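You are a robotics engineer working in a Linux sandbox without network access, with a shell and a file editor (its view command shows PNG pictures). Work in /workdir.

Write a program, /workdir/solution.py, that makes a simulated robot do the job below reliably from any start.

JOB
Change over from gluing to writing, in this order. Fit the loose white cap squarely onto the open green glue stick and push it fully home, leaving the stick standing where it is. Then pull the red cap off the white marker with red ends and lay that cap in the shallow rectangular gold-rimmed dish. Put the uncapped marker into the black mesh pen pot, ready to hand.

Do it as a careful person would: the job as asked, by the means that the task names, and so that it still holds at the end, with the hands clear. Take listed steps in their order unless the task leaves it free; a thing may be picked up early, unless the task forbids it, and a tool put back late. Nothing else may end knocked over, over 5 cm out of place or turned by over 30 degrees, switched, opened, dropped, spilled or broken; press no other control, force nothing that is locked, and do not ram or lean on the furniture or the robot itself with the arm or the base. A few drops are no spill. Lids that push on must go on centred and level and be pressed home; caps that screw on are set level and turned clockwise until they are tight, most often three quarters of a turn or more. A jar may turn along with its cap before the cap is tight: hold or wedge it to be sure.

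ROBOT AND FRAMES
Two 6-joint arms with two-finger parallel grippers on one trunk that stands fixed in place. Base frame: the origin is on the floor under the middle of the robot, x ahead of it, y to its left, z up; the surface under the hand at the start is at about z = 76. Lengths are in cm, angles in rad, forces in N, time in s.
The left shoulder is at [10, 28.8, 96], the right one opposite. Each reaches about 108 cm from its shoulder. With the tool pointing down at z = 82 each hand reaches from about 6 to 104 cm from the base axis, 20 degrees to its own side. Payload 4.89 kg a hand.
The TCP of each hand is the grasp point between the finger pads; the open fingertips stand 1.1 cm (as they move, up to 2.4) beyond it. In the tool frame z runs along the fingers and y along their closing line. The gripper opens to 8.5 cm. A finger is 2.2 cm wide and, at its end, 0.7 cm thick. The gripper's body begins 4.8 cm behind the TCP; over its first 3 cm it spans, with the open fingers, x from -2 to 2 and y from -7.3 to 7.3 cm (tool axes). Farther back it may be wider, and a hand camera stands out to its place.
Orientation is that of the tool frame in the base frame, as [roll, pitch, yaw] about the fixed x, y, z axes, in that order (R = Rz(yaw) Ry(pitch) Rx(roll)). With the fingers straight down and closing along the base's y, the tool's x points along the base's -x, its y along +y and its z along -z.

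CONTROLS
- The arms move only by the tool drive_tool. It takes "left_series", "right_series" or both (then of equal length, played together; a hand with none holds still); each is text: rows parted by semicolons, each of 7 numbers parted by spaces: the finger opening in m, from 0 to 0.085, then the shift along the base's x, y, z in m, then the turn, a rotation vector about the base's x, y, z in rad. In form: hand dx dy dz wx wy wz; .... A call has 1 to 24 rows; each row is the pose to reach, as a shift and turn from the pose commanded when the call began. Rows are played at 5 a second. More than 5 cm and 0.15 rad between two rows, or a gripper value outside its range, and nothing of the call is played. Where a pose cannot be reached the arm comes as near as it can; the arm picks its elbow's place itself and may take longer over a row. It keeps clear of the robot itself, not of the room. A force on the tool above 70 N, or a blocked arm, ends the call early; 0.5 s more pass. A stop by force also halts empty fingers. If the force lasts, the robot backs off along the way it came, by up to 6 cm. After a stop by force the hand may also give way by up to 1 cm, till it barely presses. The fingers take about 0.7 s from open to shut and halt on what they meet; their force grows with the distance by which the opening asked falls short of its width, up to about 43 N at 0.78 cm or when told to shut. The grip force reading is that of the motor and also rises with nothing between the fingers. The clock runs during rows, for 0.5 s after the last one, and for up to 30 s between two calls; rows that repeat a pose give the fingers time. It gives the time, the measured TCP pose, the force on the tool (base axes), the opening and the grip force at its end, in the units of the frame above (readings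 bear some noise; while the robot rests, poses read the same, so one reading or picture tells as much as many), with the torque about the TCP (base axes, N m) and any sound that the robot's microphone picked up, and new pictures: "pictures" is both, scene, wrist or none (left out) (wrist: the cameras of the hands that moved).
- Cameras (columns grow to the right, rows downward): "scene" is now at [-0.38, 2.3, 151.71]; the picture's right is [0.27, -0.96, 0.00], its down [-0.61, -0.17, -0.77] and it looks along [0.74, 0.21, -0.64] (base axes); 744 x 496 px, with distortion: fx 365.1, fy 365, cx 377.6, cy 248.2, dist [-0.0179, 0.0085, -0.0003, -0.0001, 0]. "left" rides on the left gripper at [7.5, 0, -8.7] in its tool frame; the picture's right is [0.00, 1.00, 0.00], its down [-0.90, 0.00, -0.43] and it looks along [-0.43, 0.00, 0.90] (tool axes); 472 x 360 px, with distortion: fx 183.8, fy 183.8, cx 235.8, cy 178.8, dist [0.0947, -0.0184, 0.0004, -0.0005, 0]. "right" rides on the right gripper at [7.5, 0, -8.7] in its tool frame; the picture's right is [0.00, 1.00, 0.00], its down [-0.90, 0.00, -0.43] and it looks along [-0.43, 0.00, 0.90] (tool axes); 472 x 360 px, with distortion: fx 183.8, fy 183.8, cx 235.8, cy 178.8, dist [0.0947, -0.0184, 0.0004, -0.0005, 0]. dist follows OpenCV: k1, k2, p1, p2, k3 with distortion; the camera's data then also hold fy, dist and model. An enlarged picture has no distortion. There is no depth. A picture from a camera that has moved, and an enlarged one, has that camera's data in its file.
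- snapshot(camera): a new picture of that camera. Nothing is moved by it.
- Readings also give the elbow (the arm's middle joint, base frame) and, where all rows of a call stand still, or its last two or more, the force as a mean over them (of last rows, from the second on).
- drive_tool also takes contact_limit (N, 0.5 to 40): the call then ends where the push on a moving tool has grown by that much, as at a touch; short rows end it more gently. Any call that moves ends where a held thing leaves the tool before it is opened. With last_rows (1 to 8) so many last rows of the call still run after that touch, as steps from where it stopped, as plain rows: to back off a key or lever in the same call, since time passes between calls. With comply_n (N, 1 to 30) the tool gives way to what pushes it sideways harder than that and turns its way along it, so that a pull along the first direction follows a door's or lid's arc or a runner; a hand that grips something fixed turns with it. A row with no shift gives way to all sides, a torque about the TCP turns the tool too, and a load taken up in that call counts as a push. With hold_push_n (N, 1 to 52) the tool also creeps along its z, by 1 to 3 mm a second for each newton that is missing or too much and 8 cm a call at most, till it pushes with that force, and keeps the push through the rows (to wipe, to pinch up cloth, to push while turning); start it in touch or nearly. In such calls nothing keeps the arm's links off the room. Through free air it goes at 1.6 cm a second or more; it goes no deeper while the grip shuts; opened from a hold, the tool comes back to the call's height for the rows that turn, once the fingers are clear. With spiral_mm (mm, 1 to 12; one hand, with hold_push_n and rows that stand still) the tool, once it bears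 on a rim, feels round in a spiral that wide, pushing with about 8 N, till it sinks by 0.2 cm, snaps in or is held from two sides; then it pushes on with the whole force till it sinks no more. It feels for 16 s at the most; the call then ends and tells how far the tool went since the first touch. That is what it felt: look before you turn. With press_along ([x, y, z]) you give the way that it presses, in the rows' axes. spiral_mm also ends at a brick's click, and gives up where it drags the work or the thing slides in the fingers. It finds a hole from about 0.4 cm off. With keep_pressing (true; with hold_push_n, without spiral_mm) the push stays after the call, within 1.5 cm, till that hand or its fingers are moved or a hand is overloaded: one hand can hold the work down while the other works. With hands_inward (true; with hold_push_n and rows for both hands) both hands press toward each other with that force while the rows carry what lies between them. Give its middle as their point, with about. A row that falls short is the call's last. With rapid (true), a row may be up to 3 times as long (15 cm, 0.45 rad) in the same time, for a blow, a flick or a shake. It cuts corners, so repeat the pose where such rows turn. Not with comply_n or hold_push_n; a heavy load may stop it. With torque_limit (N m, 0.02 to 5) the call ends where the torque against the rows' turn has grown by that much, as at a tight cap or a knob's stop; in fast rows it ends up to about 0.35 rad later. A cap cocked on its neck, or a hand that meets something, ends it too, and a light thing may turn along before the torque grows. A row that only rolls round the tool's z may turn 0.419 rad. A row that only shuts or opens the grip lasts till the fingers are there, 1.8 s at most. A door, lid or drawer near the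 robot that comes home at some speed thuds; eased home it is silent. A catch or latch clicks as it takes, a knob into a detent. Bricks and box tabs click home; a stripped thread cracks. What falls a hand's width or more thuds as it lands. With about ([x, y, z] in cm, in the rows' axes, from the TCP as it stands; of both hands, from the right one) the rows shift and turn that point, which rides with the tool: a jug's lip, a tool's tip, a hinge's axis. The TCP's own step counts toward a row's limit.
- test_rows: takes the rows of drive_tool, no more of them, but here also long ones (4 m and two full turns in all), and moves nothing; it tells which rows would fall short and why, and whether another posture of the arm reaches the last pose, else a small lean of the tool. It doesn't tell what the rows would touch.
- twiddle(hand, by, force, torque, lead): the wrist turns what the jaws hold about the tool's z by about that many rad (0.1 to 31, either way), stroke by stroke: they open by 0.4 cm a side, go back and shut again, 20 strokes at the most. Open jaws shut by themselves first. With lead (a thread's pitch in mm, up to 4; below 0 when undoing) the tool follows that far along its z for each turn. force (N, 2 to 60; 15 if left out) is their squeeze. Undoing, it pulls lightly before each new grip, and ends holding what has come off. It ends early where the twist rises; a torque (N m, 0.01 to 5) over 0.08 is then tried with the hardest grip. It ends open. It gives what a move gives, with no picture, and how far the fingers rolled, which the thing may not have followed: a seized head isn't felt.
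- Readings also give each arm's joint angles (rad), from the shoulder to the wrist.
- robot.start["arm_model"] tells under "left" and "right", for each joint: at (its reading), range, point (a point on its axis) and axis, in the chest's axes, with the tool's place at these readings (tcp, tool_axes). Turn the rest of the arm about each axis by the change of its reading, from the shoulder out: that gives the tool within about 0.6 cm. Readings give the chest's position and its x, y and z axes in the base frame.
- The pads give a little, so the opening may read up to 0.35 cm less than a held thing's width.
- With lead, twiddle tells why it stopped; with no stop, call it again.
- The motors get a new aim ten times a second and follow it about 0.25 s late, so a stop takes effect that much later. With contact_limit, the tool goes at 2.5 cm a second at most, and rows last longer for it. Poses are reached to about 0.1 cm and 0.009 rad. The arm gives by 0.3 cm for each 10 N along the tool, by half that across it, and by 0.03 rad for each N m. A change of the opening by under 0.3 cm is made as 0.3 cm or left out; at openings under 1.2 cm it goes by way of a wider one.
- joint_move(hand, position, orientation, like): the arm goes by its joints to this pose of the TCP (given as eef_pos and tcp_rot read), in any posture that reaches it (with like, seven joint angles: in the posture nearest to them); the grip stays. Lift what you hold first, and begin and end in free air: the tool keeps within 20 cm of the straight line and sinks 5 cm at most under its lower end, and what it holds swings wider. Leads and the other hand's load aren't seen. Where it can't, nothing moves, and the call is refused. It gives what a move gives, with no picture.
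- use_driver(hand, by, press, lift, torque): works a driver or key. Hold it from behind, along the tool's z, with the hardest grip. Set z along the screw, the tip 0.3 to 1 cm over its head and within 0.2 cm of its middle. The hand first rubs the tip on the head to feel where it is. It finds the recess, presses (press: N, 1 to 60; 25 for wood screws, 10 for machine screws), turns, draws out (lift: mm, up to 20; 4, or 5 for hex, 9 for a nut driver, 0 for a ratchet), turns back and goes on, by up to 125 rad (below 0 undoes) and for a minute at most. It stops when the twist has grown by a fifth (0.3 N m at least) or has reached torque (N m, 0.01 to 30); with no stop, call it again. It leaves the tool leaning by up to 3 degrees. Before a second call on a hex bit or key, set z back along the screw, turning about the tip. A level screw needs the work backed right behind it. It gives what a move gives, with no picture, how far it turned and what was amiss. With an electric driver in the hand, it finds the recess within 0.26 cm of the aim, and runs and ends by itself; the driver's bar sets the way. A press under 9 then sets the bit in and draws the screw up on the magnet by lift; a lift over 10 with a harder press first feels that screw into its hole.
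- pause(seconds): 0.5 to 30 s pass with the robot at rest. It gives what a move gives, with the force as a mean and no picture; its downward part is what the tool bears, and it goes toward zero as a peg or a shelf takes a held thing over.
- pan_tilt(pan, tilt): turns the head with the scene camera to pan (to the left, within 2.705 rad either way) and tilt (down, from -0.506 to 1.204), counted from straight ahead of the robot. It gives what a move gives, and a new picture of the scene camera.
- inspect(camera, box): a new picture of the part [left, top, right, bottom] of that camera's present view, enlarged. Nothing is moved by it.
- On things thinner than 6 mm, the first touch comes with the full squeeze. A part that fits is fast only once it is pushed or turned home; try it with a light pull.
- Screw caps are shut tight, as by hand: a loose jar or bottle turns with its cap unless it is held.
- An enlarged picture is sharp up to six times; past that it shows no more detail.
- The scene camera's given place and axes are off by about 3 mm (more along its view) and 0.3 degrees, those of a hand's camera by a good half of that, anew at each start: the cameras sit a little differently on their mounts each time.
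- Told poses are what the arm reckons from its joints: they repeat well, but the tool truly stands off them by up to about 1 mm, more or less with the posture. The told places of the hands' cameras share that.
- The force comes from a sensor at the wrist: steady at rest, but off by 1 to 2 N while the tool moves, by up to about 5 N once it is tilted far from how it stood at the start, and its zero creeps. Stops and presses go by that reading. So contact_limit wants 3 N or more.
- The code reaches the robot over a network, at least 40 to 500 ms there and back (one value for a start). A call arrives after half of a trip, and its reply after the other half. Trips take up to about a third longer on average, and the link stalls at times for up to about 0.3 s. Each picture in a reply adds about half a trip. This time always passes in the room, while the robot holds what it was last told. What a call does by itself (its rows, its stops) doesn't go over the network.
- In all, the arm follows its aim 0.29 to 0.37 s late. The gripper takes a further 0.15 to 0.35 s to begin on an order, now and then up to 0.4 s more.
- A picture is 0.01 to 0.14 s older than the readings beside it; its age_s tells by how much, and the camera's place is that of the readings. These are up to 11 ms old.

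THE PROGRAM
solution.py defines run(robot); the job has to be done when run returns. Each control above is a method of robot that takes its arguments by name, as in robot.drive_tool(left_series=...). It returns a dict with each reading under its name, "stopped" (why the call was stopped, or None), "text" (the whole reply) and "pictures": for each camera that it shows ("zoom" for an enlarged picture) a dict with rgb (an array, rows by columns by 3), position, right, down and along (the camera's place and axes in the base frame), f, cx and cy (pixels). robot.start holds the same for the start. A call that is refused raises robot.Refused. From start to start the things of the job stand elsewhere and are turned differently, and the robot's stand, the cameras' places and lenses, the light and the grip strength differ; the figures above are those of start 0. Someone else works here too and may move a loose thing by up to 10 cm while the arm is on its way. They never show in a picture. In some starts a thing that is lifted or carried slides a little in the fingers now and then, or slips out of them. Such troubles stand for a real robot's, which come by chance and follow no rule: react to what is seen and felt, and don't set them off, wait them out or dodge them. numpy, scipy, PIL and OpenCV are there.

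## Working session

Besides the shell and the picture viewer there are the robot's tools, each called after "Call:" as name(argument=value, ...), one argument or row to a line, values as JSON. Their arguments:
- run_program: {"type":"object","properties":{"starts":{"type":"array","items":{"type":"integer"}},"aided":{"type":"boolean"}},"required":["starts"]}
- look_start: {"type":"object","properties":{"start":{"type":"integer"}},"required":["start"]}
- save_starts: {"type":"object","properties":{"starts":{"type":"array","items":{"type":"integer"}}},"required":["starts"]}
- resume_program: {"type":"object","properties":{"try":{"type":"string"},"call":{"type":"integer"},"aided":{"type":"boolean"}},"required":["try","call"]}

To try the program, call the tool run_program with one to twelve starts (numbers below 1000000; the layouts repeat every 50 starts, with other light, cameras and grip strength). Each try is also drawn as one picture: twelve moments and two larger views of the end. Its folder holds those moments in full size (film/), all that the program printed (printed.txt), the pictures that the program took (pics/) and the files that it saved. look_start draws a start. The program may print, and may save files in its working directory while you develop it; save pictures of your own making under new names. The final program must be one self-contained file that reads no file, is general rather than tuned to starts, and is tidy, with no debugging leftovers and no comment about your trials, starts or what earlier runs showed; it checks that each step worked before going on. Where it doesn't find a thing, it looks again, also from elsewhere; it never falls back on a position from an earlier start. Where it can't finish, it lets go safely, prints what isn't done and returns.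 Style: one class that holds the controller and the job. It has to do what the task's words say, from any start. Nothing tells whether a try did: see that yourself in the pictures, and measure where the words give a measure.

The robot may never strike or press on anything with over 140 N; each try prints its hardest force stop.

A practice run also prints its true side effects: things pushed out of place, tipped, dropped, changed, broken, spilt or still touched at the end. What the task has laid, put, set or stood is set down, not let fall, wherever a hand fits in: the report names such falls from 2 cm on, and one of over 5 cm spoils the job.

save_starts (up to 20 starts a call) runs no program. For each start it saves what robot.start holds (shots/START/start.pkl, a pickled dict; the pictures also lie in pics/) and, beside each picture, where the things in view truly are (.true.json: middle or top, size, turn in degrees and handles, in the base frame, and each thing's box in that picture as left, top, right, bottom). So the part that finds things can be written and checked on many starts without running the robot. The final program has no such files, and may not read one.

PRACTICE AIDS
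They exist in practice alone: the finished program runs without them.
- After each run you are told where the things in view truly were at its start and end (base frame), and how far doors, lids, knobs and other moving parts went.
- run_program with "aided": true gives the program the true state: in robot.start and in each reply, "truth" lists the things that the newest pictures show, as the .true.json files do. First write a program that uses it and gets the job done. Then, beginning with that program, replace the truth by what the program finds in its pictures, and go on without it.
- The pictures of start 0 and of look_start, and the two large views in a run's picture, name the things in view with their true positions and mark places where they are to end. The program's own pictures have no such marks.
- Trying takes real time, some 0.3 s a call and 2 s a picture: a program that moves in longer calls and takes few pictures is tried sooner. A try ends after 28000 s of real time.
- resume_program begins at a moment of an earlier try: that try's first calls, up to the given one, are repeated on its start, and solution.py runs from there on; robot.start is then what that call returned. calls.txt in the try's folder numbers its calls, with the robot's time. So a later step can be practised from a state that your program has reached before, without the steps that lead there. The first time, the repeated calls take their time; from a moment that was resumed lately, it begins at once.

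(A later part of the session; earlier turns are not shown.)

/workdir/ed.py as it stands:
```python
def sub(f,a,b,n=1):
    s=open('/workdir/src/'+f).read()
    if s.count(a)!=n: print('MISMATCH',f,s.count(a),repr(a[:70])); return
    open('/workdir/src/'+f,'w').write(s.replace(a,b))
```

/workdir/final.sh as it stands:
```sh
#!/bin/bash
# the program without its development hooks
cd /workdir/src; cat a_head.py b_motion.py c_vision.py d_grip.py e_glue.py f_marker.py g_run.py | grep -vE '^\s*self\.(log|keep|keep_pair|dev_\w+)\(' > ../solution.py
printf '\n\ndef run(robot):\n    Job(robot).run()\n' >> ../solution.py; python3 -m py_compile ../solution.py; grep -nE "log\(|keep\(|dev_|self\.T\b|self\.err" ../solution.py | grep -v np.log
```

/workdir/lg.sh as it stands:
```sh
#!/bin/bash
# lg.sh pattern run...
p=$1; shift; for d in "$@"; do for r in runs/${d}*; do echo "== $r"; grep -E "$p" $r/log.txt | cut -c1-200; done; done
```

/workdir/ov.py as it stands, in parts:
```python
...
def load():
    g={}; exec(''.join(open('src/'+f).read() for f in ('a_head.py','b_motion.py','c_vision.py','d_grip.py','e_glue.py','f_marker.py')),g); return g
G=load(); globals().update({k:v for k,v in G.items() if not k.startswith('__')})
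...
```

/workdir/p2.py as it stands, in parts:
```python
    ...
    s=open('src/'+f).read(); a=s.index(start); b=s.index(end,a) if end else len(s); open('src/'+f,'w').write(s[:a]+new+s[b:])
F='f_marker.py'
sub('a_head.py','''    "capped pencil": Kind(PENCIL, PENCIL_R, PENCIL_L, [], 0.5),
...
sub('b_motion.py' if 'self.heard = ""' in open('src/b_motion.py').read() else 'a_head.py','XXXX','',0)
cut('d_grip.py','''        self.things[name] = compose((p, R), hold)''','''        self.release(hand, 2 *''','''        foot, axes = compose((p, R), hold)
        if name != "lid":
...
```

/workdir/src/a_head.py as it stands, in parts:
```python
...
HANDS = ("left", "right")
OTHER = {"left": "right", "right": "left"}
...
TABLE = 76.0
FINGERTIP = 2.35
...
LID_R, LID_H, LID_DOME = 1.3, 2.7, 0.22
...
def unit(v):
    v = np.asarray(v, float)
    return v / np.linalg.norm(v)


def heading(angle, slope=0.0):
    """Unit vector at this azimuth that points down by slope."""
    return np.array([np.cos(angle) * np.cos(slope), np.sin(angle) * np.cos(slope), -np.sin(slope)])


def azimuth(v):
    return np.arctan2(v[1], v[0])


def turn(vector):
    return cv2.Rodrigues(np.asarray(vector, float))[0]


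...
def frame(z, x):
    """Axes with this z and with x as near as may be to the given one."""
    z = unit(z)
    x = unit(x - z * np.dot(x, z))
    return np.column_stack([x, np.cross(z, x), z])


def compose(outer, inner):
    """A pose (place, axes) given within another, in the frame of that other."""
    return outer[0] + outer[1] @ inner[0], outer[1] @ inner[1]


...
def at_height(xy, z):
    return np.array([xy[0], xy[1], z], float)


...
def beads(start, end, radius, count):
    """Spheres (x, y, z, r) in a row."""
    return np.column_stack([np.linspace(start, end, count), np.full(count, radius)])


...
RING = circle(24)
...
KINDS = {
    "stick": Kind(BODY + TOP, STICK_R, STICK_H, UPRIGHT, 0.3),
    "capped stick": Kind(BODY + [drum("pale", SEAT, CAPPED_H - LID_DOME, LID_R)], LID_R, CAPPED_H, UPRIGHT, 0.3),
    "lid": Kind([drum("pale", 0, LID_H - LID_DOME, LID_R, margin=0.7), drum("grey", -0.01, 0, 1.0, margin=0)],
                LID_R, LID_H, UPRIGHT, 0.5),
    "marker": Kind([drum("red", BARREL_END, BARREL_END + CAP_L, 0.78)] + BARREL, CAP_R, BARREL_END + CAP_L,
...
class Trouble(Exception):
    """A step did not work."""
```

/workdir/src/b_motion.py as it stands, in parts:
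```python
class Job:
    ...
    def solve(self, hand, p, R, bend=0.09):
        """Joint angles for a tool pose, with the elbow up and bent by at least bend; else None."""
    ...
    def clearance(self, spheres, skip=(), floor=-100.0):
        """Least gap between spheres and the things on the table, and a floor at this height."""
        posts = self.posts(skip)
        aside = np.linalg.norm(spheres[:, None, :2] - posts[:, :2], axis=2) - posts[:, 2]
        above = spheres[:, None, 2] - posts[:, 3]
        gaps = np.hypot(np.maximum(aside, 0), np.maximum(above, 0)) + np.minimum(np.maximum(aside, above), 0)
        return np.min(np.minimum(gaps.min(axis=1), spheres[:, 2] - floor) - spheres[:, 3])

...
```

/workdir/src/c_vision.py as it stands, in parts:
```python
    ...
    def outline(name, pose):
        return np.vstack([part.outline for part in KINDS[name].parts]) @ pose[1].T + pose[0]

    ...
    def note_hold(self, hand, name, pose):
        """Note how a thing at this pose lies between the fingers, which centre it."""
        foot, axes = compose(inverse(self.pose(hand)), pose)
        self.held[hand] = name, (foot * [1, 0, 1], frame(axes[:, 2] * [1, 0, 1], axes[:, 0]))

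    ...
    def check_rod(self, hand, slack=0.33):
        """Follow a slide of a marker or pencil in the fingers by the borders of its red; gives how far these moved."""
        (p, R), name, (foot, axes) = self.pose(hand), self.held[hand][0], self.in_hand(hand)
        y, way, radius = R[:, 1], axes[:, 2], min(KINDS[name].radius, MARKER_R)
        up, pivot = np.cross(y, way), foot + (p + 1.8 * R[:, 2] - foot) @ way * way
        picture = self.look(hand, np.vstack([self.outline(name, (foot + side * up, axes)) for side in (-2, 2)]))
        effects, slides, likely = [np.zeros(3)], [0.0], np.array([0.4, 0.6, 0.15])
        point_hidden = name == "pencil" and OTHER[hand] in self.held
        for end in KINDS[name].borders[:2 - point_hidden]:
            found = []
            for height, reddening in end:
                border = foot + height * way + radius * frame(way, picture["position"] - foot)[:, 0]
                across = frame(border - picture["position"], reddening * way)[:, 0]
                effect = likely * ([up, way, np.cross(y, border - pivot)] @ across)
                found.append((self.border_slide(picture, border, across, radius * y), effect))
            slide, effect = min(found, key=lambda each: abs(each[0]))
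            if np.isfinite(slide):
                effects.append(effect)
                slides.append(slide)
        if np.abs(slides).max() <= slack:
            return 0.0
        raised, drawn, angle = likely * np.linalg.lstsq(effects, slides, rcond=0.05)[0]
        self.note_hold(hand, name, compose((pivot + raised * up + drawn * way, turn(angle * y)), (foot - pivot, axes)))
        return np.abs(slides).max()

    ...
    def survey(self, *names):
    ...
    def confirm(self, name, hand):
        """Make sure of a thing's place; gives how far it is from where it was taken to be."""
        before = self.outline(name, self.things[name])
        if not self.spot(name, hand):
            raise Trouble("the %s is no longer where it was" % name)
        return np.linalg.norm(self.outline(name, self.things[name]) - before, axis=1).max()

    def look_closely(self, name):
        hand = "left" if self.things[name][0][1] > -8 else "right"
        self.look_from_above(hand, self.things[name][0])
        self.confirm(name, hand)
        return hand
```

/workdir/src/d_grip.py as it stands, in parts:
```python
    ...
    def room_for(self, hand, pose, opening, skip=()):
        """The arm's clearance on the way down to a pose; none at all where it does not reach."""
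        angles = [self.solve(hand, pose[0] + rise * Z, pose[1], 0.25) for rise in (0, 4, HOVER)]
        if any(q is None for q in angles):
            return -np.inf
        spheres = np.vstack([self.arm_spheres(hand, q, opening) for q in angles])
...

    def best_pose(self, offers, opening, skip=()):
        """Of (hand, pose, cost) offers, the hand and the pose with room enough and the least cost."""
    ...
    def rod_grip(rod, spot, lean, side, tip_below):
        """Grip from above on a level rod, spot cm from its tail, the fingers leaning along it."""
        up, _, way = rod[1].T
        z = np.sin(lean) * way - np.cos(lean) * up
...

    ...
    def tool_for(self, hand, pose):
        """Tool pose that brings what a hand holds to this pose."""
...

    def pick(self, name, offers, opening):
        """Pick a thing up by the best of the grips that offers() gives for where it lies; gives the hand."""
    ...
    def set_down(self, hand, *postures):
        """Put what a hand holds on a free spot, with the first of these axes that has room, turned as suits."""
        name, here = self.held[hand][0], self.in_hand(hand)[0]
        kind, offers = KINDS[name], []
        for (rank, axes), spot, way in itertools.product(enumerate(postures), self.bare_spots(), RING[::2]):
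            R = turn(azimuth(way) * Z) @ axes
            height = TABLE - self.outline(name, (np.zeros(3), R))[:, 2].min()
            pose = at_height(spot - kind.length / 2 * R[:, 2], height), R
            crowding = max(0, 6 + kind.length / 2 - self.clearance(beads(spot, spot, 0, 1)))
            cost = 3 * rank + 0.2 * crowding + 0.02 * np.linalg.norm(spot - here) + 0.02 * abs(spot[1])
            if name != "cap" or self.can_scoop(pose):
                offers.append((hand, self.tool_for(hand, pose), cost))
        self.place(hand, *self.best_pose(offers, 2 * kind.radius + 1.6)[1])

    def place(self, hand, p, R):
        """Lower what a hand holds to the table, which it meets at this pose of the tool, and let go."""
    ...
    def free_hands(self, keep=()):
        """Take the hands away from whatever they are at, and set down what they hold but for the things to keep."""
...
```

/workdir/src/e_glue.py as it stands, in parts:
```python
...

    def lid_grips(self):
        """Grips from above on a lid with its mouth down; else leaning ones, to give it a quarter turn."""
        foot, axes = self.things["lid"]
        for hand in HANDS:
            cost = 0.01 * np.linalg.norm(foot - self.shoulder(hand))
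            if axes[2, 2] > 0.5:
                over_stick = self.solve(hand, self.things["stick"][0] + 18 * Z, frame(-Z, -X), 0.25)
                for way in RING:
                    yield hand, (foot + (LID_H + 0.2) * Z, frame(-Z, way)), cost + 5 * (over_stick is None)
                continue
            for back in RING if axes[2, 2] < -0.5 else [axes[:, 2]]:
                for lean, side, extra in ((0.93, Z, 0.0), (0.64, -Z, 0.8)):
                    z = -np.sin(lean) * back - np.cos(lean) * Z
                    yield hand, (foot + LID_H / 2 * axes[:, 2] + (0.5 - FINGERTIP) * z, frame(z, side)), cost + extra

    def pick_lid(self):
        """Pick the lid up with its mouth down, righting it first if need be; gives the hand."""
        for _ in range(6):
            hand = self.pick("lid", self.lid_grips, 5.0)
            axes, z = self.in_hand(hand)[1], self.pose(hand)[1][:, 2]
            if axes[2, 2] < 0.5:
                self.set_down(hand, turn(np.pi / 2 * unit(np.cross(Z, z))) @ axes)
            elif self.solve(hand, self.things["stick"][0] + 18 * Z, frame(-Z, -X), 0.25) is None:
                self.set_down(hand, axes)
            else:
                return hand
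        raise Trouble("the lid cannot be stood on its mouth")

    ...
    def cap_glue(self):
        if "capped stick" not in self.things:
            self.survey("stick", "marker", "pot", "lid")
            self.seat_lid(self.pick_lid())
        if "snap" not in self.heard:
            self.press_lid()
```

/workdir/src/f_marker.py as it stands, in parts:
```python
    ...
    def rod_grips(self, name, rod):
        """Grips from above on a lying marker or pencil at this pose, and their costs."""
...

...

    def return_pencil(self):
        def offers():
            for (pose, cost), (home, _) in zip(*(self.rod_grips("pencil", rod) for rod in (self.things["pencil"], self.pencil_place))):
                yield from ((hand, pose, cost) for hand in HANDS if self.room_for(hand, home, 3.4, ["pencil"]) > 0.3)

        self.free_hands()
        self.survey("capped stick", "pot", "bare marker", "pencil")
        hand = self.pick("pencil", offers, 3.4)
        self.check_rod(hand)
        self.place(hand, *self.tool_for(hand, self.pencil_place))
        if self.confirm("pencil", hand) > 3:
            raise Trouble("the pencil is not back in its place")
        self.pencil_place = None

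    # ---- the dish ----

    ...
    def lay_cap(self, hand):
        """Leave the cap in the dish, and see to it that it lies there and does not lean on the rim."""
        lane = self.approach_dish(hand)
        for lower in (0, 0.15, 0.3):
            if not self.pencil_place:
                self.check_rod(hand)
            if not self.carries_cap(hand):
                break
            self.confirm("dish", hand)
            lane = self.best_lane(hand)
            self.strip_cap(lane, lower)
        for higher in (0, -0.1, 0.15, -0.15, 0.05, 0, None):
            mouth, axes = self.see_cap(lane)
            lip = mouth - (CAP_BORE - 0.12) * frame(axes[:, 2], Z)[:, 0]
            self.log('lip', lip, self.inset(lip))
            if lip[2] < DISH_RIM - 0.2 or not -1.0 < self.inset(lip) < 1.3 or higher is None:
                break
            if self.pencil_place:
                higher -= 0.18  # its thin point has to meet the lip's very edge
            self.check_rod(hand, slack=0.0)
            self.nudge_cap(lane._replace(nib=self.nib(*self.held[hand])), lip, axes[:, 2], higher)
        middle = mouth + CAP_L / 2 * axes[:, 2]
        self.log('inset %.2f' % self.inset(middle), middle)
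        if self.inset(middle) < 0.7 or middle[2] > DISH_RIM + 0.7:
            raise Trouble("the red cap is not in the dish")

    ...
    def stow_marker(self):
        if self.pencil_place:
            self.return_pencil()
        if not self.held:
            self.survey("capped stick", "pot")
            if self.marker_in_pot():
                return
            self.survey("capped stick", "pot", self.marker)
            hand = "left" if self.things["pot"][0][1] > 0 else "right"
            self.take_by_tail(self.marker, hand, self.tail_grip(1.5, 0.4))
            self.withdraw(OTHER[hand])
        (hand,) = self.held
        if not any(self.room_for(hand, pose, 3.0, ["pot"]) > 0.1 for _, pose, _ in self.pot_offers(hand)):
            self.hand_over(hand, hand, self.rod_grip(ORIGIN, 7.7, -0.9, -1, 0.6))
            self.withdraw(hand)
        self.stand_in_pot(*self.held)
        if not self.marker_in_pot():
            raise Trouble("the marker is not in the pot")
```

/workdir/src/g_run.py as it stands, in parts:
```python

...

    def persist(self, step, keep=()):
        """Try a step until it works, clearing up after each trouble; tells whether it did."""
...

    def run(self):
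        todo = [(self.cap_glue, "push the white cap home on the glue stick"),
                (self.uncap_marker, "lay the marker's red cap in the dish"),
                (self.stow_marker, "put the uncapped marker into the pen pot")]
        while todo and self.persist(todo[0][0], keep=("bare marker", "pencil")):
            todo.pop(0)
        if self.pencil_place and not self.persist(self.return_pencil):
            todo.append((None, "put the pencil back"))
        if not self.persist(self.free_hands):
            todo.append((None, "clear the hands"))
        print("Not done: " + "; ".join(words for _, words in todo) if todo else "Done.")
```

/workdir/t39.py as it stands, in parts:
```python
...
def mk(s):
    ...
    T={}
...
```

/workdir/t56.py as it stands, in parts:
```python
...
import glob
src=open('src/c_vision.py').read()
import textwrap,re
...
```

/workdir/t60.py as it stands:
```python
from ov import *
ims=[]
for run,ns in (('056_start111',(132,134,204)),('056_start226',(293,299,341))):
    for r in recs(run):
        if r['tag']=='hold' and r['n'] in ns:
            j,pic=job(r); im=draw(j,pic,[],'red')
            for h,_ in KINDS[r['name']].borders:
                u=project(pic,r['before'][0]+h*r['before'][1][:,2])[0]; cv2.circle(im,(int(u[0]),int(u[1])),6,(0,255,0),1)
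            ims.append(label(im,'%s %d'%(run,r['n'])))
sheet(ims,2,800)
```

```bash
cd /workdir; ./lg.sh "thread|nose|lane|stripped|pushed n|lip|inset|glide|blocked" 063_start361 063_start226 063_start126 063_start161 063_start211 | cut -c1-130; for s in 226 161 211; do echo == $s; grep -n -B4 TROUBLE runs/063_start$s/log.txt | cut -c1-150 | head -$([ $s = 226 ] && echo 12 || echo 32); done
```

```text
== runs/063_start361
 85  162 thread cap [ 0.09  0.05 -0.1 ] tilt 96 pencil [-0.06  0.08  0.02] tilt 97 [0.2, -0.5, 0.6]
 87  166 thread cap [3.89 1.75 0.  ] tilt 90 pencil [ 0.01  0.03 -0.01] tilt 97 [0.2, 0.2, 0.0]
 89  168 nose 1.60
 93  173 thread cap [-0.61 -0.25  0.  ] tilt 90 pencil [-0.02  0.   -0.06] tilt 97 [0.3, -1.0, 0.2]
 95  177 thread cap [-0.61 -0.25  0.  ] tilt 90 pencil [-0.1   0.03 -0.08] tilt 97 [0.6, -0.6, -0.6]
 97  180 nose 0.40
152  296 thread cap [-0.09 -0.22  0.  ] tilt 90 pencil [-0.08 -0.04 -0.14] tilt 7 [0.4, 0.1, 0.4]
154  300 thread cap [-0.29 -0.32  0.  ] tilt 91 pencil [-0.05 -0.1  -0.14] tilt 7 [0.7, -0.6, 0.4]
156  302 nose 1.80
158  308 nose 1.80
159  308 lane 13.0 2.19384765625 [125.03 -10.81  78.  ] [ 8.96 -0.   16.67]
163  319 stripped nib (-1.2 1.7 81.02) cap None mk 90 
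165  321 nose 0.70
171  326 lip [124.96 -11.29  78.67] 0.03163447317150947
174  337 pushed nib (2.0 2.2 78.01) cap None mk 90 
181  347 lip [126.88 -10.93  77.05] 1.8816143074009366
181  347 inset 2.48 [128.65 -10.46  77.46]
== runs/063_start226
 86  161 thread cap [-0.15  0.05 -0.1 ] tilt 94 pencil [0.06 0.01 0.12] tilt 106 [-0.7, 0.5, 1.0]
 88  164 thread cap [ 0.25 -0.15  0.  ] tilt 90 pencil [0.05 0.07 0.01] tilt 106 [-0.4, 0.4, -0.2]
 90  170 nose 0.20
141  275 thread cap [ 0.03 -0.1   0.  ] tilt 90 pencil [-0.08  0.05 -0.  ] tilt 25 [-1.9, 0.2, 0.6]
143  278 thread cap [-0.77  0.4   0.  ] tilt 90 pencil [-0.09  0.09  0.04] tilt 25 [-1.7, 0.8, -0.3]
145  284 nose 1.70
148  291 nose 1.50
149  291 lane 12.000000000000002 2.9384765625 [124.79   7.43  78.  ] [ 6.12  0.   18.03]
154  303 stripped nib (-1.2 1.9 80.98) cap None mk 90 
156  305 nose 0.90
162  309 lip [125.05   7.52  77.28] 0.36789829785981976
162  309 inset 2.15 [126.85   7.03  77.61]
== runs/063_start126
 88  160 thread cap [-0.05  0.15 -0.1 ] tilt 95 pencil [ 0.12 -0.01  0.05] tilt 105 [-0.1, 0.3, 3.7]
 90  164 thread cap [0.15 0.05 0.  ] tilt 90 pencil [ 0.02 -0.01  0.1 ] tilt 105 [0.0, 0.9, 2.7]
 92  169 nose 0.20
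143  272 thread cap [ 0.08 -0.37  0.  ] tilt 90 pencil [ 0.04 -0.05  0.03] tilt 16 [-0.7, 0.2, 2.9]
145  276 thread cap [-0.72  0.33  0.  ] tilt 90 pencil [0.11 0.02 0.01] tilt 16 [-0.7, 0.7, 2.8]
147  281 nose 1.50
150  288 nose 1.50
151  288 lane 12.000000000000002 2.87744140625 [124.79   7.07  78.  ] [ 6.34  0.   18.01]
156  300 stripped nib (-1.3 2.3 81.05) cap None mk 90 
158  302 nose 0.70
164  307 lip [125.19   6.73  77.19] 0.4994642598852854
164  307 inset 2.27 [126.98   6.22  77.53]
== runs/063_start161
106  184 thread cap [-0.11 -0.15 -0.1 ] tilt 95 pencil [-0.04  0.   -0.04] tilt 97 [-1.9, -1.4, 1.9]
108  188 thread cap [2.89 1.25 0.  ] tilt 90 pencil [ 0.03  0.06 -0.02] tilt 97 [-1.3, -1.2, 1.2]
110  191 nose 0.40
180  352 thread cap [ 0.05 -0.13  0.  ] tilt 90 pencil [ 0.03 -0.16 -0.13] tilt 7 [-1.3, 0.0, 1.0]
182  355 thread cap [-0.55 -1.33  0.  ] tilt 90 pencil [ 0.02 -0.19 -0.09] tilt 7 [-1.4, -0.5, 0.7]
184  358 nose 1.30
187  365 nose 1.40
188  365 lane 13.0 2.02294921875 [125.13 -10.87  78.  ] [ 9.06  0.   16.55]
192  377 stripped nib (-1.0 1.4 81.03) cap None mk 90 
194  379 nose 0.70
200  384 lip [125.87 -11.03  76.96] 0.8046563431909846
200  384 inset 2.55 [127.6  -10.36  77.31]
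== runs/063_start211
 25   35 TROUBLE the lid slipped out of the fingers
 43   68 TROUBLE the lid slipped out of the fingers
 62  105 TROUBLE the lid slipped out of the fingers
162  303 thread cap [-0.01 -0.05 -0.1 ] tilt 93 pencil [0.14 0.13 0.04] tilt 97 [0.5, 4.4, -1.2]
164  307 thread cap [-0.01 -0.05  0.  ] tilt 90 pencil [0.15 0.1  0.02] tilt 97 [0.9, 4.8, -1.5]
166  309 nose 0.50
256  495 thread cap [0.2  0.14 0.  ] tilt 90 pencil [ 0.    0.08 -0.03] tilt 7 [0.3, 4.8, -0.9]
258  498 thread cap [-0.1   0.04  0.  ] tilt 90 pencil [0.09 0.18 0.01] tilt 7 [0.5, 4.8, -0.8]
260  501 nose 1.80
262  506 nose 1.80
263  506 lane 12.000000000000002 2.0107421875 [125.21 -10.43  78.  ] [ 9.41  0.   16.46]
267  518 stripped nib (-1.0 2.0 80.87) cap None mk 90 
269  519 nose 0.70
275  524 lip [124.94 -10.66  78.91] -0.25778089091415257
277  531 glide room 0.6
278  536 pushed nib (2.3 2.7 77.96) cap None mk 90 
285  545 lip [126.33 -10.6   77.08] 1.1121715304508264
285  545 inset 2.32 [128.11 -10.17  77.5 ]
== 226
81-173  342 measure capped stick scene q 0.94 s 83 z [0. 0. 1.]  [ 0.39 -0.28  0.05] tilt 0
82-174  342 measure pot scene q 0.61 s 84 z [0. 0. 1.]  [ 0.89 -0.55  0.  ] tilt 0
83-175  342 measure bare marker scene q 0.91 s 113 z [ 0. -1.  0.]  [ 0.52 -0.42  0.  ] tilt 90
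84-176  342 measure pencil scene q 0.90 s 148 z [ 0.87 -0.49  0.  ]  notruth
85:176  342 TROUBLE there is no room for a hand
86-182  350 measure capped stick scene q 0.94 s 83 z [0. 0. 1.]  [ 0.39 -0.28  0.05] tilt 0
87-183  350 measure pot scene q 0.61 s 83 z [0. 0. 1.]  [ 0.79 -0.53  0.  ] tilt 0
88-184  350 measure bare marker scene q 0.91 s 114 z [ 0. -1.  0.]  [ 0.52 -0.42  0.  ] tilt 90
89-185  350 measure pencil scene q 0.91 s 150 z [ 0.87 -0.49  0.  ]  notruth
90:185  350 TROUBLE there is no room for a hand
91-191  357 measure capped stick scene q 0.94 s 83 z [0. 0. 1.]  [ 0.39 -0.28  0.05] tilt 0
92-192  357 measure pot scene q 0.61 s 84 z [0. 0. 1.]  [ 0.89 -0.55  0.  ] tilt 0
== 161
1-  5    9 measure stick scene q 0.82 s 122 z [0. 0. 1.]  [-0.27  0.45  0.05] tilt 0
2-  7    9 measure marker scene q 0.84 s 140 z [0.03 1.   0.  ]  [-0.17  0.47 -0.05] tilt 89
3-  9    9 measure pot scene q 0.43 s 83 z [0. 0. 1.]  [-0.17  0.66  0.  ] tilt 0
4- 11    9 measure lid scene q 0.62 s 36 z [ 0.37 -0.93  0.  ]  notruth
5: 11    9 TROUBLE there is no room for a hand
6- 15   17 measure stick scene q 0.82 s 123 z [0. 0. 1.]  [-0.26  0.45  0.05] tilt 0
7- 16   17 measure marker scene q 0.84 s 140 z [0.03 1.   0.  ]  [-0.16  0.47 -0.05] tilt 89
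8- 17   17 measure pot scene q 0.43 s 83 z [0. 0. 1.]  [-0.17  0.67  0.  ] tilt 0
9- 18   17 measure lid scene q 0.62 s 37 z [ 0.37 -0.93  0.  ]  notruth
10: 18   17 TROUBLE there is no room for a hand
11- 22   23 measure stick scene q 0.82 s 123 z [0. 0. 1.]  [-0.26  0.45  0.05] tilt 0
12- 23   23 measure marker scene q 0.84 s 140 z [0.03 1.   0.  ]  [-0.17  0.48 -0.05] tilt 89
13- 24   23 measure pot scene q 0.43 s 83 z [0. 0. 1.]  [-0.15  0.66  0.  ] tilt 0
14- 25   23 measure lid scene q 0.63 s 37 z [ 0.37 -0.93  0.  ]  notruth
15: 25   23 TROUBLE there is no room for a hand
--
111-242  481 measure pot scene q 0.43 s 83 z [0. 0. 1.]  [-0.14  0.66  0.  ] tilt 0
112-244  481 measure bare marker scene q 0.85 s 141 z [0.86 0.51 0.  ]  [-0.17  0.47  0.  ] tilt 90
113-247  491 measure bare marker left q 0.87 s 130 z [0.87 0.5  0.  ]  [0.03 0.11 0.  ] tilt 90
114-250  501 take left bare marker w 0.0 F 21.9 
115:250  501 TROUBLE the fingers did not get the bare marker
== 211
1-  5    9 measure stick scene q 0.82 s 125 z [0. 0. 1.]  [0.28 0.08 0.05] tilt 0
2-  7    9 measure marker scene q 0.86 s 146 z [0.04 1.   0.  ]  [ 0.23  0.07 -0.05] tilt 89
3-  9    9 measure pot scene q 0.41 s 84 z [0. 0. 1.]  [-0.02  0.08  0.  ] tilt 0
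4- 11    9 measure lid scene q 0.60 s 34 z [ 0.35 -0.94  0.  ]  notruth
5: 11    9 TROUBLE there is no room for a hand
--
10- 20   22 measure stick left q 0.88 s 130 z [0. 0. 1.]  [0.18 0.09 0.05] tilt 0
11- 21   22 measure lid left q 0.99 s 43 z [0. 0. 1.]  [0.17 0.1  0.05] tilt 0
12- 24   33 take left lid w 2.55 F 25.0 [ 0.05  0.09 -0.05] tilt 0
13- 25   35     stopped in row 8 (left hand): the held thing left the tool; the commanded pose is now the 
14: 25   35 TROUBLE the lid slipped out of the fingers
--
19- 38   56 measure marker right q 0.82 s 131 z [0.02 1.   0.  ]  [ 0.23  0.11 -0.05] tilt 89
20- 39   56 measure lid right q 0.96 s 86 z [ 0.  0. -1.]  [0.09 0.16 0.05] tilt 180
21- 42   66 take right lid w 2.65 F 24.7 [-0.02  0.04 -0.05] tilt 180
22- 43   68     stopped in row 8 (right hand): the held thing left the tool; the commanded pose is now the
23: 43   68 TROUBLE the lid slipped out of the fingers
--
28- 57   92 measure marker left q 0.81 s 130 z [0.03 1.   0.  ]  [ 0.16 -0.21 -0.05] tilt 89
29- 58   92 measure lid left q 0.92 s 26 z [-0.43  0.9   0.  ]  [ 0.01 -0.11  0.  ] tilt 89
30- 61  102 take left lid w 2.65 F 25.1 [ 0.09 -0.12 -0.1 ] tilt 91
31- 62  105     stopped in row 8 (left hand): the held thing left the tool; the commanded pose is now the  heard: thud
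32: 62  105 TROUBLE the lid slipped out of the fingers
--
92-204  397 hold left pencil moved 2.40 q 0.80 (0.10 2.40) [-10.56   0.     3.94] ang 102.0 err [-2.18  0.   -0.07] tilt 16
93-204  397 meeting [56. -6. 93.] [ 0.7   0.72 -0.  ]
94-206  400 hold left pencil moved 1.60 q 0.85 (0.20 -1.60) [-9.42  0.    2.93] ang 95.9 err [-0.55 -0.65  0.26] tilt 20
95-211  412 take right pencil w 0.0 F 19.4 
96:211  412 TROUBLE the fingers did not get the pencil
```

```bash
cd /workdir && cat > t66.py <<'E'
from ov import *
st=pickle.load(open('runs/063_start226/states.pkl','rb'))
j=Job.__new__(Job); j.__dict__.update(pickle.loads(st[176])); j.log=lambda *a:0
print({k:v[0] for k,v in j.things.items()}, j.pencil_place)
j.things['pencil']=(np.array([54.,-8,76.38]),frame(heading(-0.51),Z)) if 'pencil' not in j.things else j.things['pencil']
for (pose,cost),(home,_) in zip(*(j.rod_grips('pencil',rod) for rod in (j.things['pencil'],j.pencil_place))):
    for h in HANDS:
        a,b=j.room_for(h,pose,3.4,['pencil']),j.room_for(h,home,3.4,['pencil'])
        if np.isfinite(b) and np.isfinite(a) and min(a,b)>-1.5: print(h,pose[0],pose[1][:,2],'cost %.1f room %.2f home %.2f'%(cost,a,b))
E
python3 t66.py | head -40; sed -i "s/(('056_start111',(132,134,204)),('056_start226',(293,299,341)))/(('063_start211',(204,206)),)/" t60.py; sed -i "s/for h,_ in KINDS\[r\['name'\]\].borders:/for h,_ in sum(KINDS[r['name']].borders,[]):/" t60.py; python3 t60.py; awk '$1>=196 && $1<=211' runs/063_start211/log.txt | cut -c1-160
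```

```text
{'capped stick': array([66.49,  9.32, 76.  ]), 'pot': array([ 59.69, -25.75,  76.  ]), 'bare marker': array([58.39,  5.68, 76.7 ]), 'pencil': array([62.73, 33.82, 76.38])} (array([ 99.21, -18.98,  76.38]), array([[ 0.  , -0.03,  1.  ],
       [ 0.  , -1.  , -0.03],
       [ 1.  ,  0.  ,  0.  ]]))
199  385 measure pencil left q 0.87 s 139 z [ 1. -0.  0.]  [ 0.14 -0.15 -0.02] tilt 9
202  395 take left pencil w 0.75 F 24.4 [ 0.14  0.04 -0.02] tilt 16
204  397 hold left pencil moved 2.40 q 0.80 (0.10 2.40) [-10.56   0.     3.94] ang 102.0 err [-2.18  0.   -0.07] tilt 16
204  397 meeting [56. -6. 93.] [ 0.7   0.72 -0.  ]
206  400 hold left pencil moved 1.60 q 0.85 (0.20 -1.60) [-9.42  0.    2.93] ang 95.9 err [-0.55 -0.65  0.26] tilt 20
211  412 take right pencil w 0.0 F 19.4 
211  412 TROUBLE the fingers did not get the pencil
```

View /workdir/v/m.png

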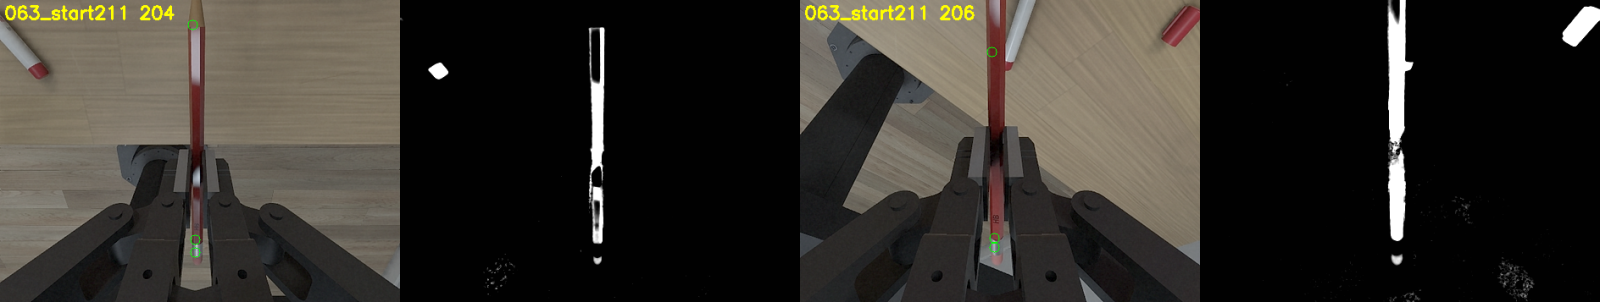

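```bash
cd /workdir && awk '$1>=162 && $1<=173' runs/063_start226/log.txt | cut -c1-150; cat > t67.py <<'E'
from ov import *
st=pickle.load(open('runs/063_start226/states.pkl','rb'))
j=Job.__new__(Job); j.__dict__.update(pickle.loads(st[163])); j.log=lambda *a:0
print({k:v[0] for k,v in j.things.items()}, j.held)
hand='left'; name='pencil'; axes=j.held[hand][1][1]; way=axes[:,2]
down = max([np.cross(way, Y), np.cross(Y, way)], key=lambda v: v[2]); print(down)
for slope in (0.2,0.35,0.6):
  A=frame(-down - slope * way, Y).T @ axes
  for x in (50,58,66,74):
    row=[]
    for y in range(-24,40,6):
        spot=np.array([x,y,TABLE]); best=[]
        for w in RING[::2]:
            R=turn(azimuth(w)*Z)@A; height = TABLE - j.outline(name, (np.zeros(3), R))[:, 2].min()
            pose = at_height(spot - 8.6 * R[:, 2], height), R
            if j.room_for(hand,j.tool_for(hand,pose),2.4)>0.1: best.append(int(round(np.degrees(azimuth(R[:,2]))/30)))
        row.append(len(best))
    print(slope,x,row)
E
python3 t67.py
```

```text
162  309 cap q 0.84 s 80 [ 0.96 -0.26 -0.08] notruth
162  309 lip [125.05   7.52  77.28] 0.36789829785981976
162  309 inset 2.15 [126.85   7.03  77.61]
173  342 measure capped stick scene q 0.94 s 83 z [0. 0. 1.]  [ 0.39 -0.28  0.05] tilt 0
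{'capped stick': array([66.49,  9.32, 76.  ]), 'pot': array([ 59.65, -25.73,  76.  ]), 'dish': array([130.43,   1.86,  78.  ]), 'bare marker': array([58.39,  5.68, 76.7 ])} {'left': ('pencil', (array([0.44, 0.  , 1.8 ]), array([[ 0.94, -0.  ,  0.33],
       [ 0.01,  1.  , -0.  ],
       [-0.33,  0.  ,  0.94]])))}
[-0.94  0.    0.33]
0.2 50 [5, 5, 6, 4, 6, 4, 6, 7, 7, 7, 9]
0.2 58 [0, 4, 4, 1, 0, 1, 7, 8, 8, 9, 10]
0.2 66 [4, 2, 3, 4, 4, 4, 5, 6, 6, 7, 7]
0.2 74 [1, 3, 3, 3, 4, 5, 5, 6, 5, 6, 7]
0.35 50 [5, 6, 6, 6, 7, 6, 6, 7, 8, 9, 9]
0.35 58 [0, 4, 7, 5, 4, 6, 8, 9, 9, 10, 10]
0.35 66 [3, 4, 4, 3, 5, 4, 5, 7, 8, 8, 10]
0.35 74 [2, 3, 4, 3, 5, 5, 5, 6, 6, 7, 8]
0.6 50 [5, 8, 8, 9, 10, 10, 10, 9, 9, 10, 9]
0.6 58 [0, 5, 8, 7, 6, 7, 9, 12, 11, 10, 10]
0.6 66 [3, 4, 5, 6, 6, 5, 5, 8, 10, 11, 12]
0.6 74 [3, 5, 5, 5, 7, 5, 6, 7, 7, 7, 9]
```

```bash
cd /workdir && python3 - <<'E'
from ed import sub
sub('c_vision.py','''        point_hidden = name == "pencil" and OTHER[hand] in self.held
        for end in KINDS[name].borders[:2 - point_hidden]:
''','''        # The other hand, or the gloss on a pencil that is held in its middle, hides where its red ends.
        point_hidden = name == "pencil" and (OTHER[hand] in self.held or (p - foot) @ way > 3)
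        for end in KINDS[name].borders[:1 if point_hidden else 2]:
''')
sub('d_grip.py','''            cost = 3 * rank + 0.2 * crowding + 0.02 * np.linalg.norm(spot - here) + 0.02 * abs(spot[1])
''','''            cost = 3 * rank + 0.2 * crowding + 0.02 * np.linalg.norm(spot - here) + 0.04 * abs(spot[1])
            if name == "pencil":
                cost += 2 - 2 * R[0, 2]  # pointing ahead, it suits both arms
''')
s=open('src/f_marker.py').read()
a=s.index('    def return_pencil(self):'); b=s.index('    # ---- the dish ----')
s=s[:a]+'''    def homeward_grips(self):
        """Offers to pick up the pencil, best those with which a hand also reaches its place."""
        here, there = (self.rod_grips("pencil", rod) for rod in (self.things["pencil"], self.pencil_place))
        for ((pose, cost), (home, _)), hand in itertools.product(zip(here, there), HANDS):
            yield hand, pose, cost + 9 * (self.room_for(hand, home, 3.4, ["pencil"]) < 0.3)

    def return_pencil(self):
        self.free_hands()
        self.survey("capped stick", "pot", "pencil", self.marker)
        hand = self.pick("pencil", self.homeward_grips, 3.4)
        self.check_rod(hand)
        self.place(hand, *self.tool_for(hand, self.pencil_place))
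        if self.confirm("pencil", hand) > 3:
            raise Trouble("the pencil is not back in its place")
        self.pencil_place = None

'''+s[b:]
open('src/f_marker.py','w').write(s)
sub('f_marker.py','''        if self.pencil_place:
            self.return_pencil()
        if not self.held:
''','''        if not self.held:
''')
sub('e_glue.py','''            self.survey("stick", "marker", "pot", "lid")
''','''            self.survey("stick", "marker", "pot", "lid")
            if self.things["lid"][1][2, 2] < 0.5:
                self.look_closely("lid")
''')
s=open('src/g_run.py').read()
s=s[:s.index('    def run(self):')]+'''    def run(self):
        capped = self.persist(self.cap_glue)
        laid = capped and self.persist(self.uncap_marker, keep=("bare marker", "pencil"))
        returned = not self.pencil_place or self.persist(self.return_pencil)
        stowed = laid and self.persist(self.stow_marker, keep=("bare marker",))
        cleared = self.persist(self.free_hands)
        undone = [words for done, words in ((capped, "push the white cap home on the glue stick"),
                                            (laid, "lay the marker's red cap in the dish"),
                                            (returned, "put the pencil back"),
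                                            (stowed, "put the uncapped marker into the pen pot"),
                                            (cleared, "clear the hands")) if not done]
        print("Not done: " + "; ".join(undone) if undone else "Done.")
'''
open('src/g_run.py','w').write(s)
E
cat > t68.py <<'E'
from t39 import *
rng=np.random.default_rng(0); res=[]
for s in range(0,40,2):
    j,T=mk(s); stick=at_height(T['glue stick']['centre'],76); m=np.array(T['red marker']['centre'])
    j.things={'pot':(at_height(T['pen pot']['centre'],76),np.eye(3)),'stick':(stick,np.eye(3)),'marker':(m-6.1*Y,frame(Y,Z))}
    for k in range(8):
        d=rng.uniform(2.7,9); spot=stick+d*heading(rng.uniform(0,6.28)); kind=k%4
        R=frame(-Z,X) if kind==0 else frame(heading(rng.uniform(0,6.28)),Z)
        j.things['lid']=(spot+LID_H*Z,R) if kind==0 else (spot+LID_R*Z-1.35*R[:,2],R)
        if j.clearance(beads(spot+Z,spot+Z,1.5,1),['lid'])<0: continue
        try: j.best_pose(j.lid_grips(),5.0,['lid']); ok=1
        except Trouble: ok=0
        try: j.best_pose([(h,j.rod_grip(j.things['lid'],1.35,l,sd,1.1),abs(l)) for h in HANDS for l in (0,-0.5,0.5) for sd in (1,-1)] if kind else [(h,(spot+(LID_H+0.2)*Z,frame(-Z,w)),0) for h in HANDS for w in RING],5.0,['lid']); v=1
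        except Trouble: v=0
        res.append((kind>0,d,ok,v))
res=np.array(res)
for lying_ in (0,1):
    for lo,hi in((2.7,4),(4,6),(6,9)):
        r=res[(res[:,0]==lying_)&(res[:,1]>lo)&(res[:,1]<hi)]; print(lying_,lo,len(r),r[:,2].mean().round(2),np.maximum(r[:,2],r[:,3]).mean().round(2))
E
time python3 t68.py
```

```text
0 2.7 4 1.0 1.0
0 4 8 1.0 1.0
0 6 26 1.0 1.0
1 2.7 17 0.47 0.65
1 4 37 0.41 0.89
1 6 58 0.66 0.98
real	0m10.387s
user	0m10.168s
sys	0m0.396s
```

```bash
cd /workdir && python3 - <<'E'
from ed import sub
sub('d_grip.py','''            if name == "pencil":
                cost += 2 - 2 * R[0, 2]  # pointing ahead, it suits both arms
''','''            cost += 1 - {"pencil": 1, "lid": -1}.get(name, 0) * R[0, 2]  # lying so, it is easily picked up again
''')
sub('e_glue.py','''                    yield hand, (foot + LID_H / 2 * axes[:, 2] + (0.5 - FINGERTIP) * z, frame(z, side)), cost + extra
''','''                    yield hand, (foot + LID_H / 2 * axes[:, 2] + (0.5 - FINGERTIP) * z, frame(z, side)), cost + extra
            if axes[2, 2] > -0.5:
                for lean, side in itertools.product((0, -0.4, 0.4), (1, -1)):
                    grip = self.rod_grip((foot, frame(axes[:, 2], Z)), LID_H / 2, lean, side, 1.0)
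                    yield hand, grip, cost + 5 + abs(lean)
''')
sub('e_glue.py','''"""Grips from above on a lid with its mouth down; else leaning ones, to give it a quarter turn."""''','''"""Grips from above on a lid with its mouth down; else best leaning ones, to give it a quarter turn."""''')
sub('e_glue.py','''            if axes[2, 2] < 0.5:
                self.set_down(hand, turn(np.pi / 2 * unit(np.cross(Z, z))) @ axes)
            elif self.solve(hand, self.things["stick"][0] + 18 * Z, frame(-Z, -X), 0.25) is None:
                self.set_down(hand, axes)
            else:
                return hand
''','''            if axes[2, 2] > 0.5 and self.reaches_stick(hand):
                return hand
            if axes[2, 2] < 0.5 and z[2] > -0.85:
                axes = turn(np.pi / 2 * unit(np.cross(Z, z))) @ axes
            self.set_down(hand, axes)
''')
sub('e_glue.py','''                over_stick = self.solve(hand, self.things["stick"][0] + 18 * Z, frame(-Z, -X), 0.25)
                for way in RING:
                    yield hand, (foot + (LID_H + 0.2) * Z, frame(-Z, way)), cost + 5 * (over_stick is None)
''','''                cost += 0 if self.reaches_stick(hand) else 5
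                for way in RING:
                    yield hand, (foot + (LID_H + 0.2) * Z, frame(-Z, way)), cost
''')
sub('e_glue.py','''    def lid_grips(self):
''','''    def reaches_stick(self, hand):
        return self.solve(hand, self.things["stick"][0] + 18 * Z, frame(-Z, -X), 0.25) is not None

    def lid_grips(self):
''')
E
cat > t69.py <<'E'
from t39 import *
from collections import Counter
rng=np.random.default_rng(1); res=Counter()
def fake(j):
    j.poses={h:j.pose(h) for h in HANDS}; j.pose=lambda h:j.poses[h]; j.count=0
    j.bare_spots=lambda:[np.array([x,y,TABLE]) for x in range(50,72,4) for y in range(-24,40,6)]
    def pick(name,offers,opening):
        hand,pose=j.best_pose(offers(),opening,[name]); j.poses[hand]=pose; j.note_hold(hand,name,j.things.pop(name)); j.count+=1; return hand
    def place(hand,p,R):
        name,hold=j.held.pop(hand); j.things[name]=compose((p,R),hold)
    j.pick,j.place=pick,place
for s in range(1,40,2):
    j,T=mk(s); fake(j); stick=at_height(T['glue stick']['centre'],76); m=np.array(T['red marker']['centre'])
    j.things={'pot':(at_height(T['pen pot']['centre'],76),np.eye(3)),'stick':(stick,np.eye(3)),'marker':(m-6.1*Y,frame(Y,Z))}
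    for k in range(6):
        d=rng.uniform(2.7,14); spot=stick+d*heading(rng.uniform(0,6.28)); kind=k%3; j.held={}; j.count=0
        R=frame(-Z,X) if kind==0 else frame(heading(rng.uniform(0,6.28)),Z)
        j.things['lid']=(spot+LID_H*Z,R) if kind==0 else (spot+LID_R*Z-1.35*R[:,2],R)
        if j.clearance(beads(spot+Z,spot+Z,1.5,1),['lid'])<0: continue
        try: j.pick_lid(); res[kind>0,'ok',j.count]+=1
        except Trouble as e: res[kind>0,str(e)[:12],j.count]+=1
print(sorted(res.items()))
E
time python3 t69.py
```

```text
[((False, 'ok', 3), 37), ((False, 'the lid cann', 6), 2), ((True, 'ok', 2), 49), ((True, 'ok', 3), 21), ((True, 'the lid cann', 6), 1), ((True, 'there is no ', 0), 6)]
real	0m38.767s
user	0m38.436s
sys	0m0.419s
```

```bash
cd /workdir && sed -i 's/name,hold=j.held.pop(hand); j.things\[name\]=compose((p,R),hold)/name,hold=j.held.pop(hand); j.things[name]=compose((p,R),hold); j.trace.append((hand[0],*np.round(j.things[name][0][:2]).tolist(),np.round(j.things[name][1][:,2],1).tolist()))/; s/j.held={}; j.count=0/j.held={}; j.count=0; j.trace=[]/; s/except Trouble as e: res/except Trouble as e: print(s,stick[:2],j.things["pot"][0][:2],m[:2],"%.1f"%d,j.trace[:4]); res/' t69.py && python3 t69.py
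```

```text
7 [71.2 23.8] [ 87.8 -14.5] [65.1 14.1] 2.8 []
11 [74.7 22.6] [ 82.4 -26.3] [70.1  9.1] 3.4 []
11 [74.7 22.6] [ 82.4 -26.3] [70.1  9.1] 2.8 []
29 [60.7 -2.7] [ 72.4 -26.1] [65.1  9.1] 4.3 [('r', 71.0, -6.0, [-1.0, -0.0, -0.0]), ('r', 71.0, -6.0, [-1.0, -0.0, -0.0]), ('r', 71.0, -6.0, [-1.0, -0.0, -0.0]), ('r', 71.0, -6.0, [-1.0, -0.0, -0.0])]
29 [60.7 -2.7] [ 72.4 -26.1] [65.1  9.1] 7.8 [('r', 71.0, -6.0, [-1.0, -0.0, -0.0]), ('r', 71.0, -6.0, [-1.0, -0.0, -0.0]), ('r', 71.0, -6.0, [-1.0, -0.0, -0.0]), ('r', 71.0, -6.0, [-1.0, -0.0, -0.0])]
29 [60.7 -2.7] [ 72.4 -26.1] [65.1  9.1] 12.2 [('r', 71.0, -6.0, [-1.0, -0.2, 0.0]), ('r', 71.0, -6.0, [-1.0, -0.2, 0.0]), ('r', 71.0, -6.0, [-1.0, -0.2, 0.0]), ('r', 71.0, -6.0, [-1.0, -0.2, 0.0])]
31 [70.2 38.4] [ 63.6 -26.1] [65.1 14.1] 3.8 []
33 [61.   5.9] [ 69.3 -32.1] [70.1  4.1] 3.8 []
39 [76.2  1.5] [ 64.7 -12.8] [70.1  9.1] 3.3 []
[((False, 'ok', 3), 37), ((False, 'the lid cann', 6), 2), ((True, 'ok', 2), 49), ((True, 'ok', 3), 21), ((True, 'the lid cann', 6), 1), ((True, 'there is no ', 0), 6)]
```

```bash
cd /workdir && python3 - <<'E'
from ed import sub
sub('d_grip.py','max(0, 6 + kind.length / 2 - self.clearance','max(0, 14 - self.clearance')
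sub('e_glue.py','self.pick("lid", self.lid_grips, 5.0)','self.pick("lid", self.lid_grips, 4.2)')
E
python3 t69.py; sed -i 's/default_rng(1)/default_rng(2)/; s/range(1,40,2)/range(0,40,2)/' t69.py; python3 t69.py
```

```text
11 [74.7 22.6] [ 82.4 -26.3] [70.1  9.1] 3.4 []
11 [74.7 22.6] [ 82.4 -26.3] [70.1  9.1] 2.8 []
31 [70.2 38.4] [ 63.6 -26.1] [65.1 14.1] 3.8 []
33 [61.   5.9] [ 69.3 -32.1] [70.1  4.1] 3.8 []
39 [76.2  1.5] [ 64.7 -12.8] [70.1  9.1] 3.3 []
[((False, 'ok', 3), 39), ((True, 'ok', 2), 50), ((True, 'ok', 3), 22), ((True, 'there is no ', 0), 5)]
2 [60.5 27.7] [ 72.3 -37.8] [65.1 14.1] 3.9 []
10 [60.8 14.4] [ 84.3 -32.5] [70.1  9.1] 6.1 []
12 [70.7 29.7] [ 76.3 -32.1] [70.1  4.1] 4.4 []
12 [70.7 29.7] [ 76.3 -32.1] [70.1  4.1] 3.4 []
14 [59.5  7.9] [ 76.7 -13.2] [70.1 14.1] 3.3 []
16 [57.2 32.4] [ 66.1 -30.7] [65.1  9.1] 3.2 []
24 [44.4 13.5] [ 50.7 -35.1] [60.1  9.1] 3.6 []
28 [62.5  2.4] [ 77.9 -33.4] [70.1  4.1] 3.4 []
28 [62.5  2.4] [ 77.9 -33.4] [70.1  4.1] 3.2 []
32 [65.2 -0.4] [ 69.2 -12.9] [65.1 14.1] 4.8 []
36 [69.5 13.3] [ 79.5 -23.1] [65.1  9.1] 3.5 []
36 [69.5 13.3] [ 79.5 -23.1] [65.1  9.1] 7.1 []
38 [59.8  6.1] [ 78.3 -48.6] [65.1  4.1] 8.2 []
[((False, 'ok', 3), 39), ((True, 'ok', 2), 46), ((True, 'ok', 3), 16), ((True, 'there is no ', 0), 13)]
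```

```bash
cd /workdir && ./final.sh && awk 'length>120{print NR": "$0}' solution.py; python3 - <<'E'
import re,ast
s=open('/workdir/solution.py').read(); t=ast.parse(s)
names=[n.id for st in t.body if isinstance(st,ast.Assign) for tg in st.targets for n in ast.walk(tg) if isinstance(n,ast.Name)]
names+=[n.name for n in ast.walk(t) if isinstance(n,ast.FunctionDef)]
print([n for n in names if len(re.findall(r'\b'+n+r'\b',s))<2])
E
python3 -m pyflakes solution.py 2>&1 | head; wc solution.py; grep -n -B2 "# ----" solution.py | grep -v "^--" | cut -c1-100; grep -n "#" solution.py | grep -v "# ----" | cut -c1-170
```

```text
['DISH_FLOOR', '__init__']
python3.13: No module named pyflakes
 1526 10033 81306 solution.py
206-        self.tool = (model["tcp"] - points[4]) @ unit(model["tool_axes"][2])
207-
208:    # ---- kinematics: the left arm is the mirror image of the right one ----
260-        return azimuth(point - self.shoulder(hand))
261-
262:    # ---- clearance ----
310-        return np.min(distance - one[:, None, 3] - two[None, :, 3])
311-
312:    # ---- motion ----
438-            self.move(hand, p - 6 * R[:, 2], step=2.0)
439-        self.park(hand)
440:    # ---- seeing ----
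794-        self.confirm(name, hand)
795-        return hand
796:    # ---- picking up and setting down ----
934-                self.park(hand)
935-
936:    # ---- the glue stick ----
1040-            self.press_lid()
1041-
1042:    # ---- the marker, from hand to hand ----
1139-        self.withdraw(puller)
1140-
1141:    # ---- a cap that lies on the table ----
1244-        self.pencil_place = None
1245-
1246:    # ---- the dish ----
1439-        self.lay_cap(*self.held)
1440-
1441:    # ---- the pen pot ----
1495-            raise Trouble("the marker is not in the pot")
1496-
1497:    # ---- the job ----
16:# Sizes in cm.
20:TRUNK_R, FOLDED = 28.0, 2.62  # a wrist nearer to the robot's axis, or an elbow bent more, may meet the robot itself
28:CLUTTER = 78.6  # the flat things on the craft mat are no higher than this
32:# The dish lies beyond the fingers' reach, so the marker, held by its tail, carries its loose cap there.
33:GAP = 1.12  # drawn out this far, the cap is off its seat and only hangs on the nose
34:THREADED = {"bare marker": MARKER_L - BARREL_END - GAP, "pencil": 2.5}  # how far a carrier's point goes into the cap
35:DEEP = 3.5  # how far past the dish's rim the nib goes where the arm allows
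36:VIEWS = (-4.5, 5.5)  # the camera looks into the dish from this far to either side of that way
38:WOOD = np.array([0.15, -0.245])  # the table's red and blue over green, as logarithms
156:# For each end of a rod: where along it its red has a border, and on which side of that the red is.
184:        self.things = {}  # poses of the things that stand or lie free, by name
185:        self.held = {}  # for a hand: the name of what it holds and its pose in the tool's frame
186:        self.marker = "marker"  # its name, which changes when the cap comes off
187:        self.carrier = None  # the rod, hand and grip that bring the red cap to the dish
188:        self.cap_loose = False  # whether that cap is off the marker and not yet on its carrier
189:        self.pencil_place = None  # where the pencil belongs, while it is borrowed
656:        # The other hand, or the gloss on a pencil that is held in its middle, hides where its red ends.
725:        # A lid or cap counts as showing its mouth only where the bore's edge is plain to see.
898:            cost += 1 - {"pencil": 1, "lid": -1}.get(name, 0) * R[0, 2]  # lying so, it is easily picked up again
1416:                higher -= 0.18  # its thin point has to meet the lip's very edge
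```

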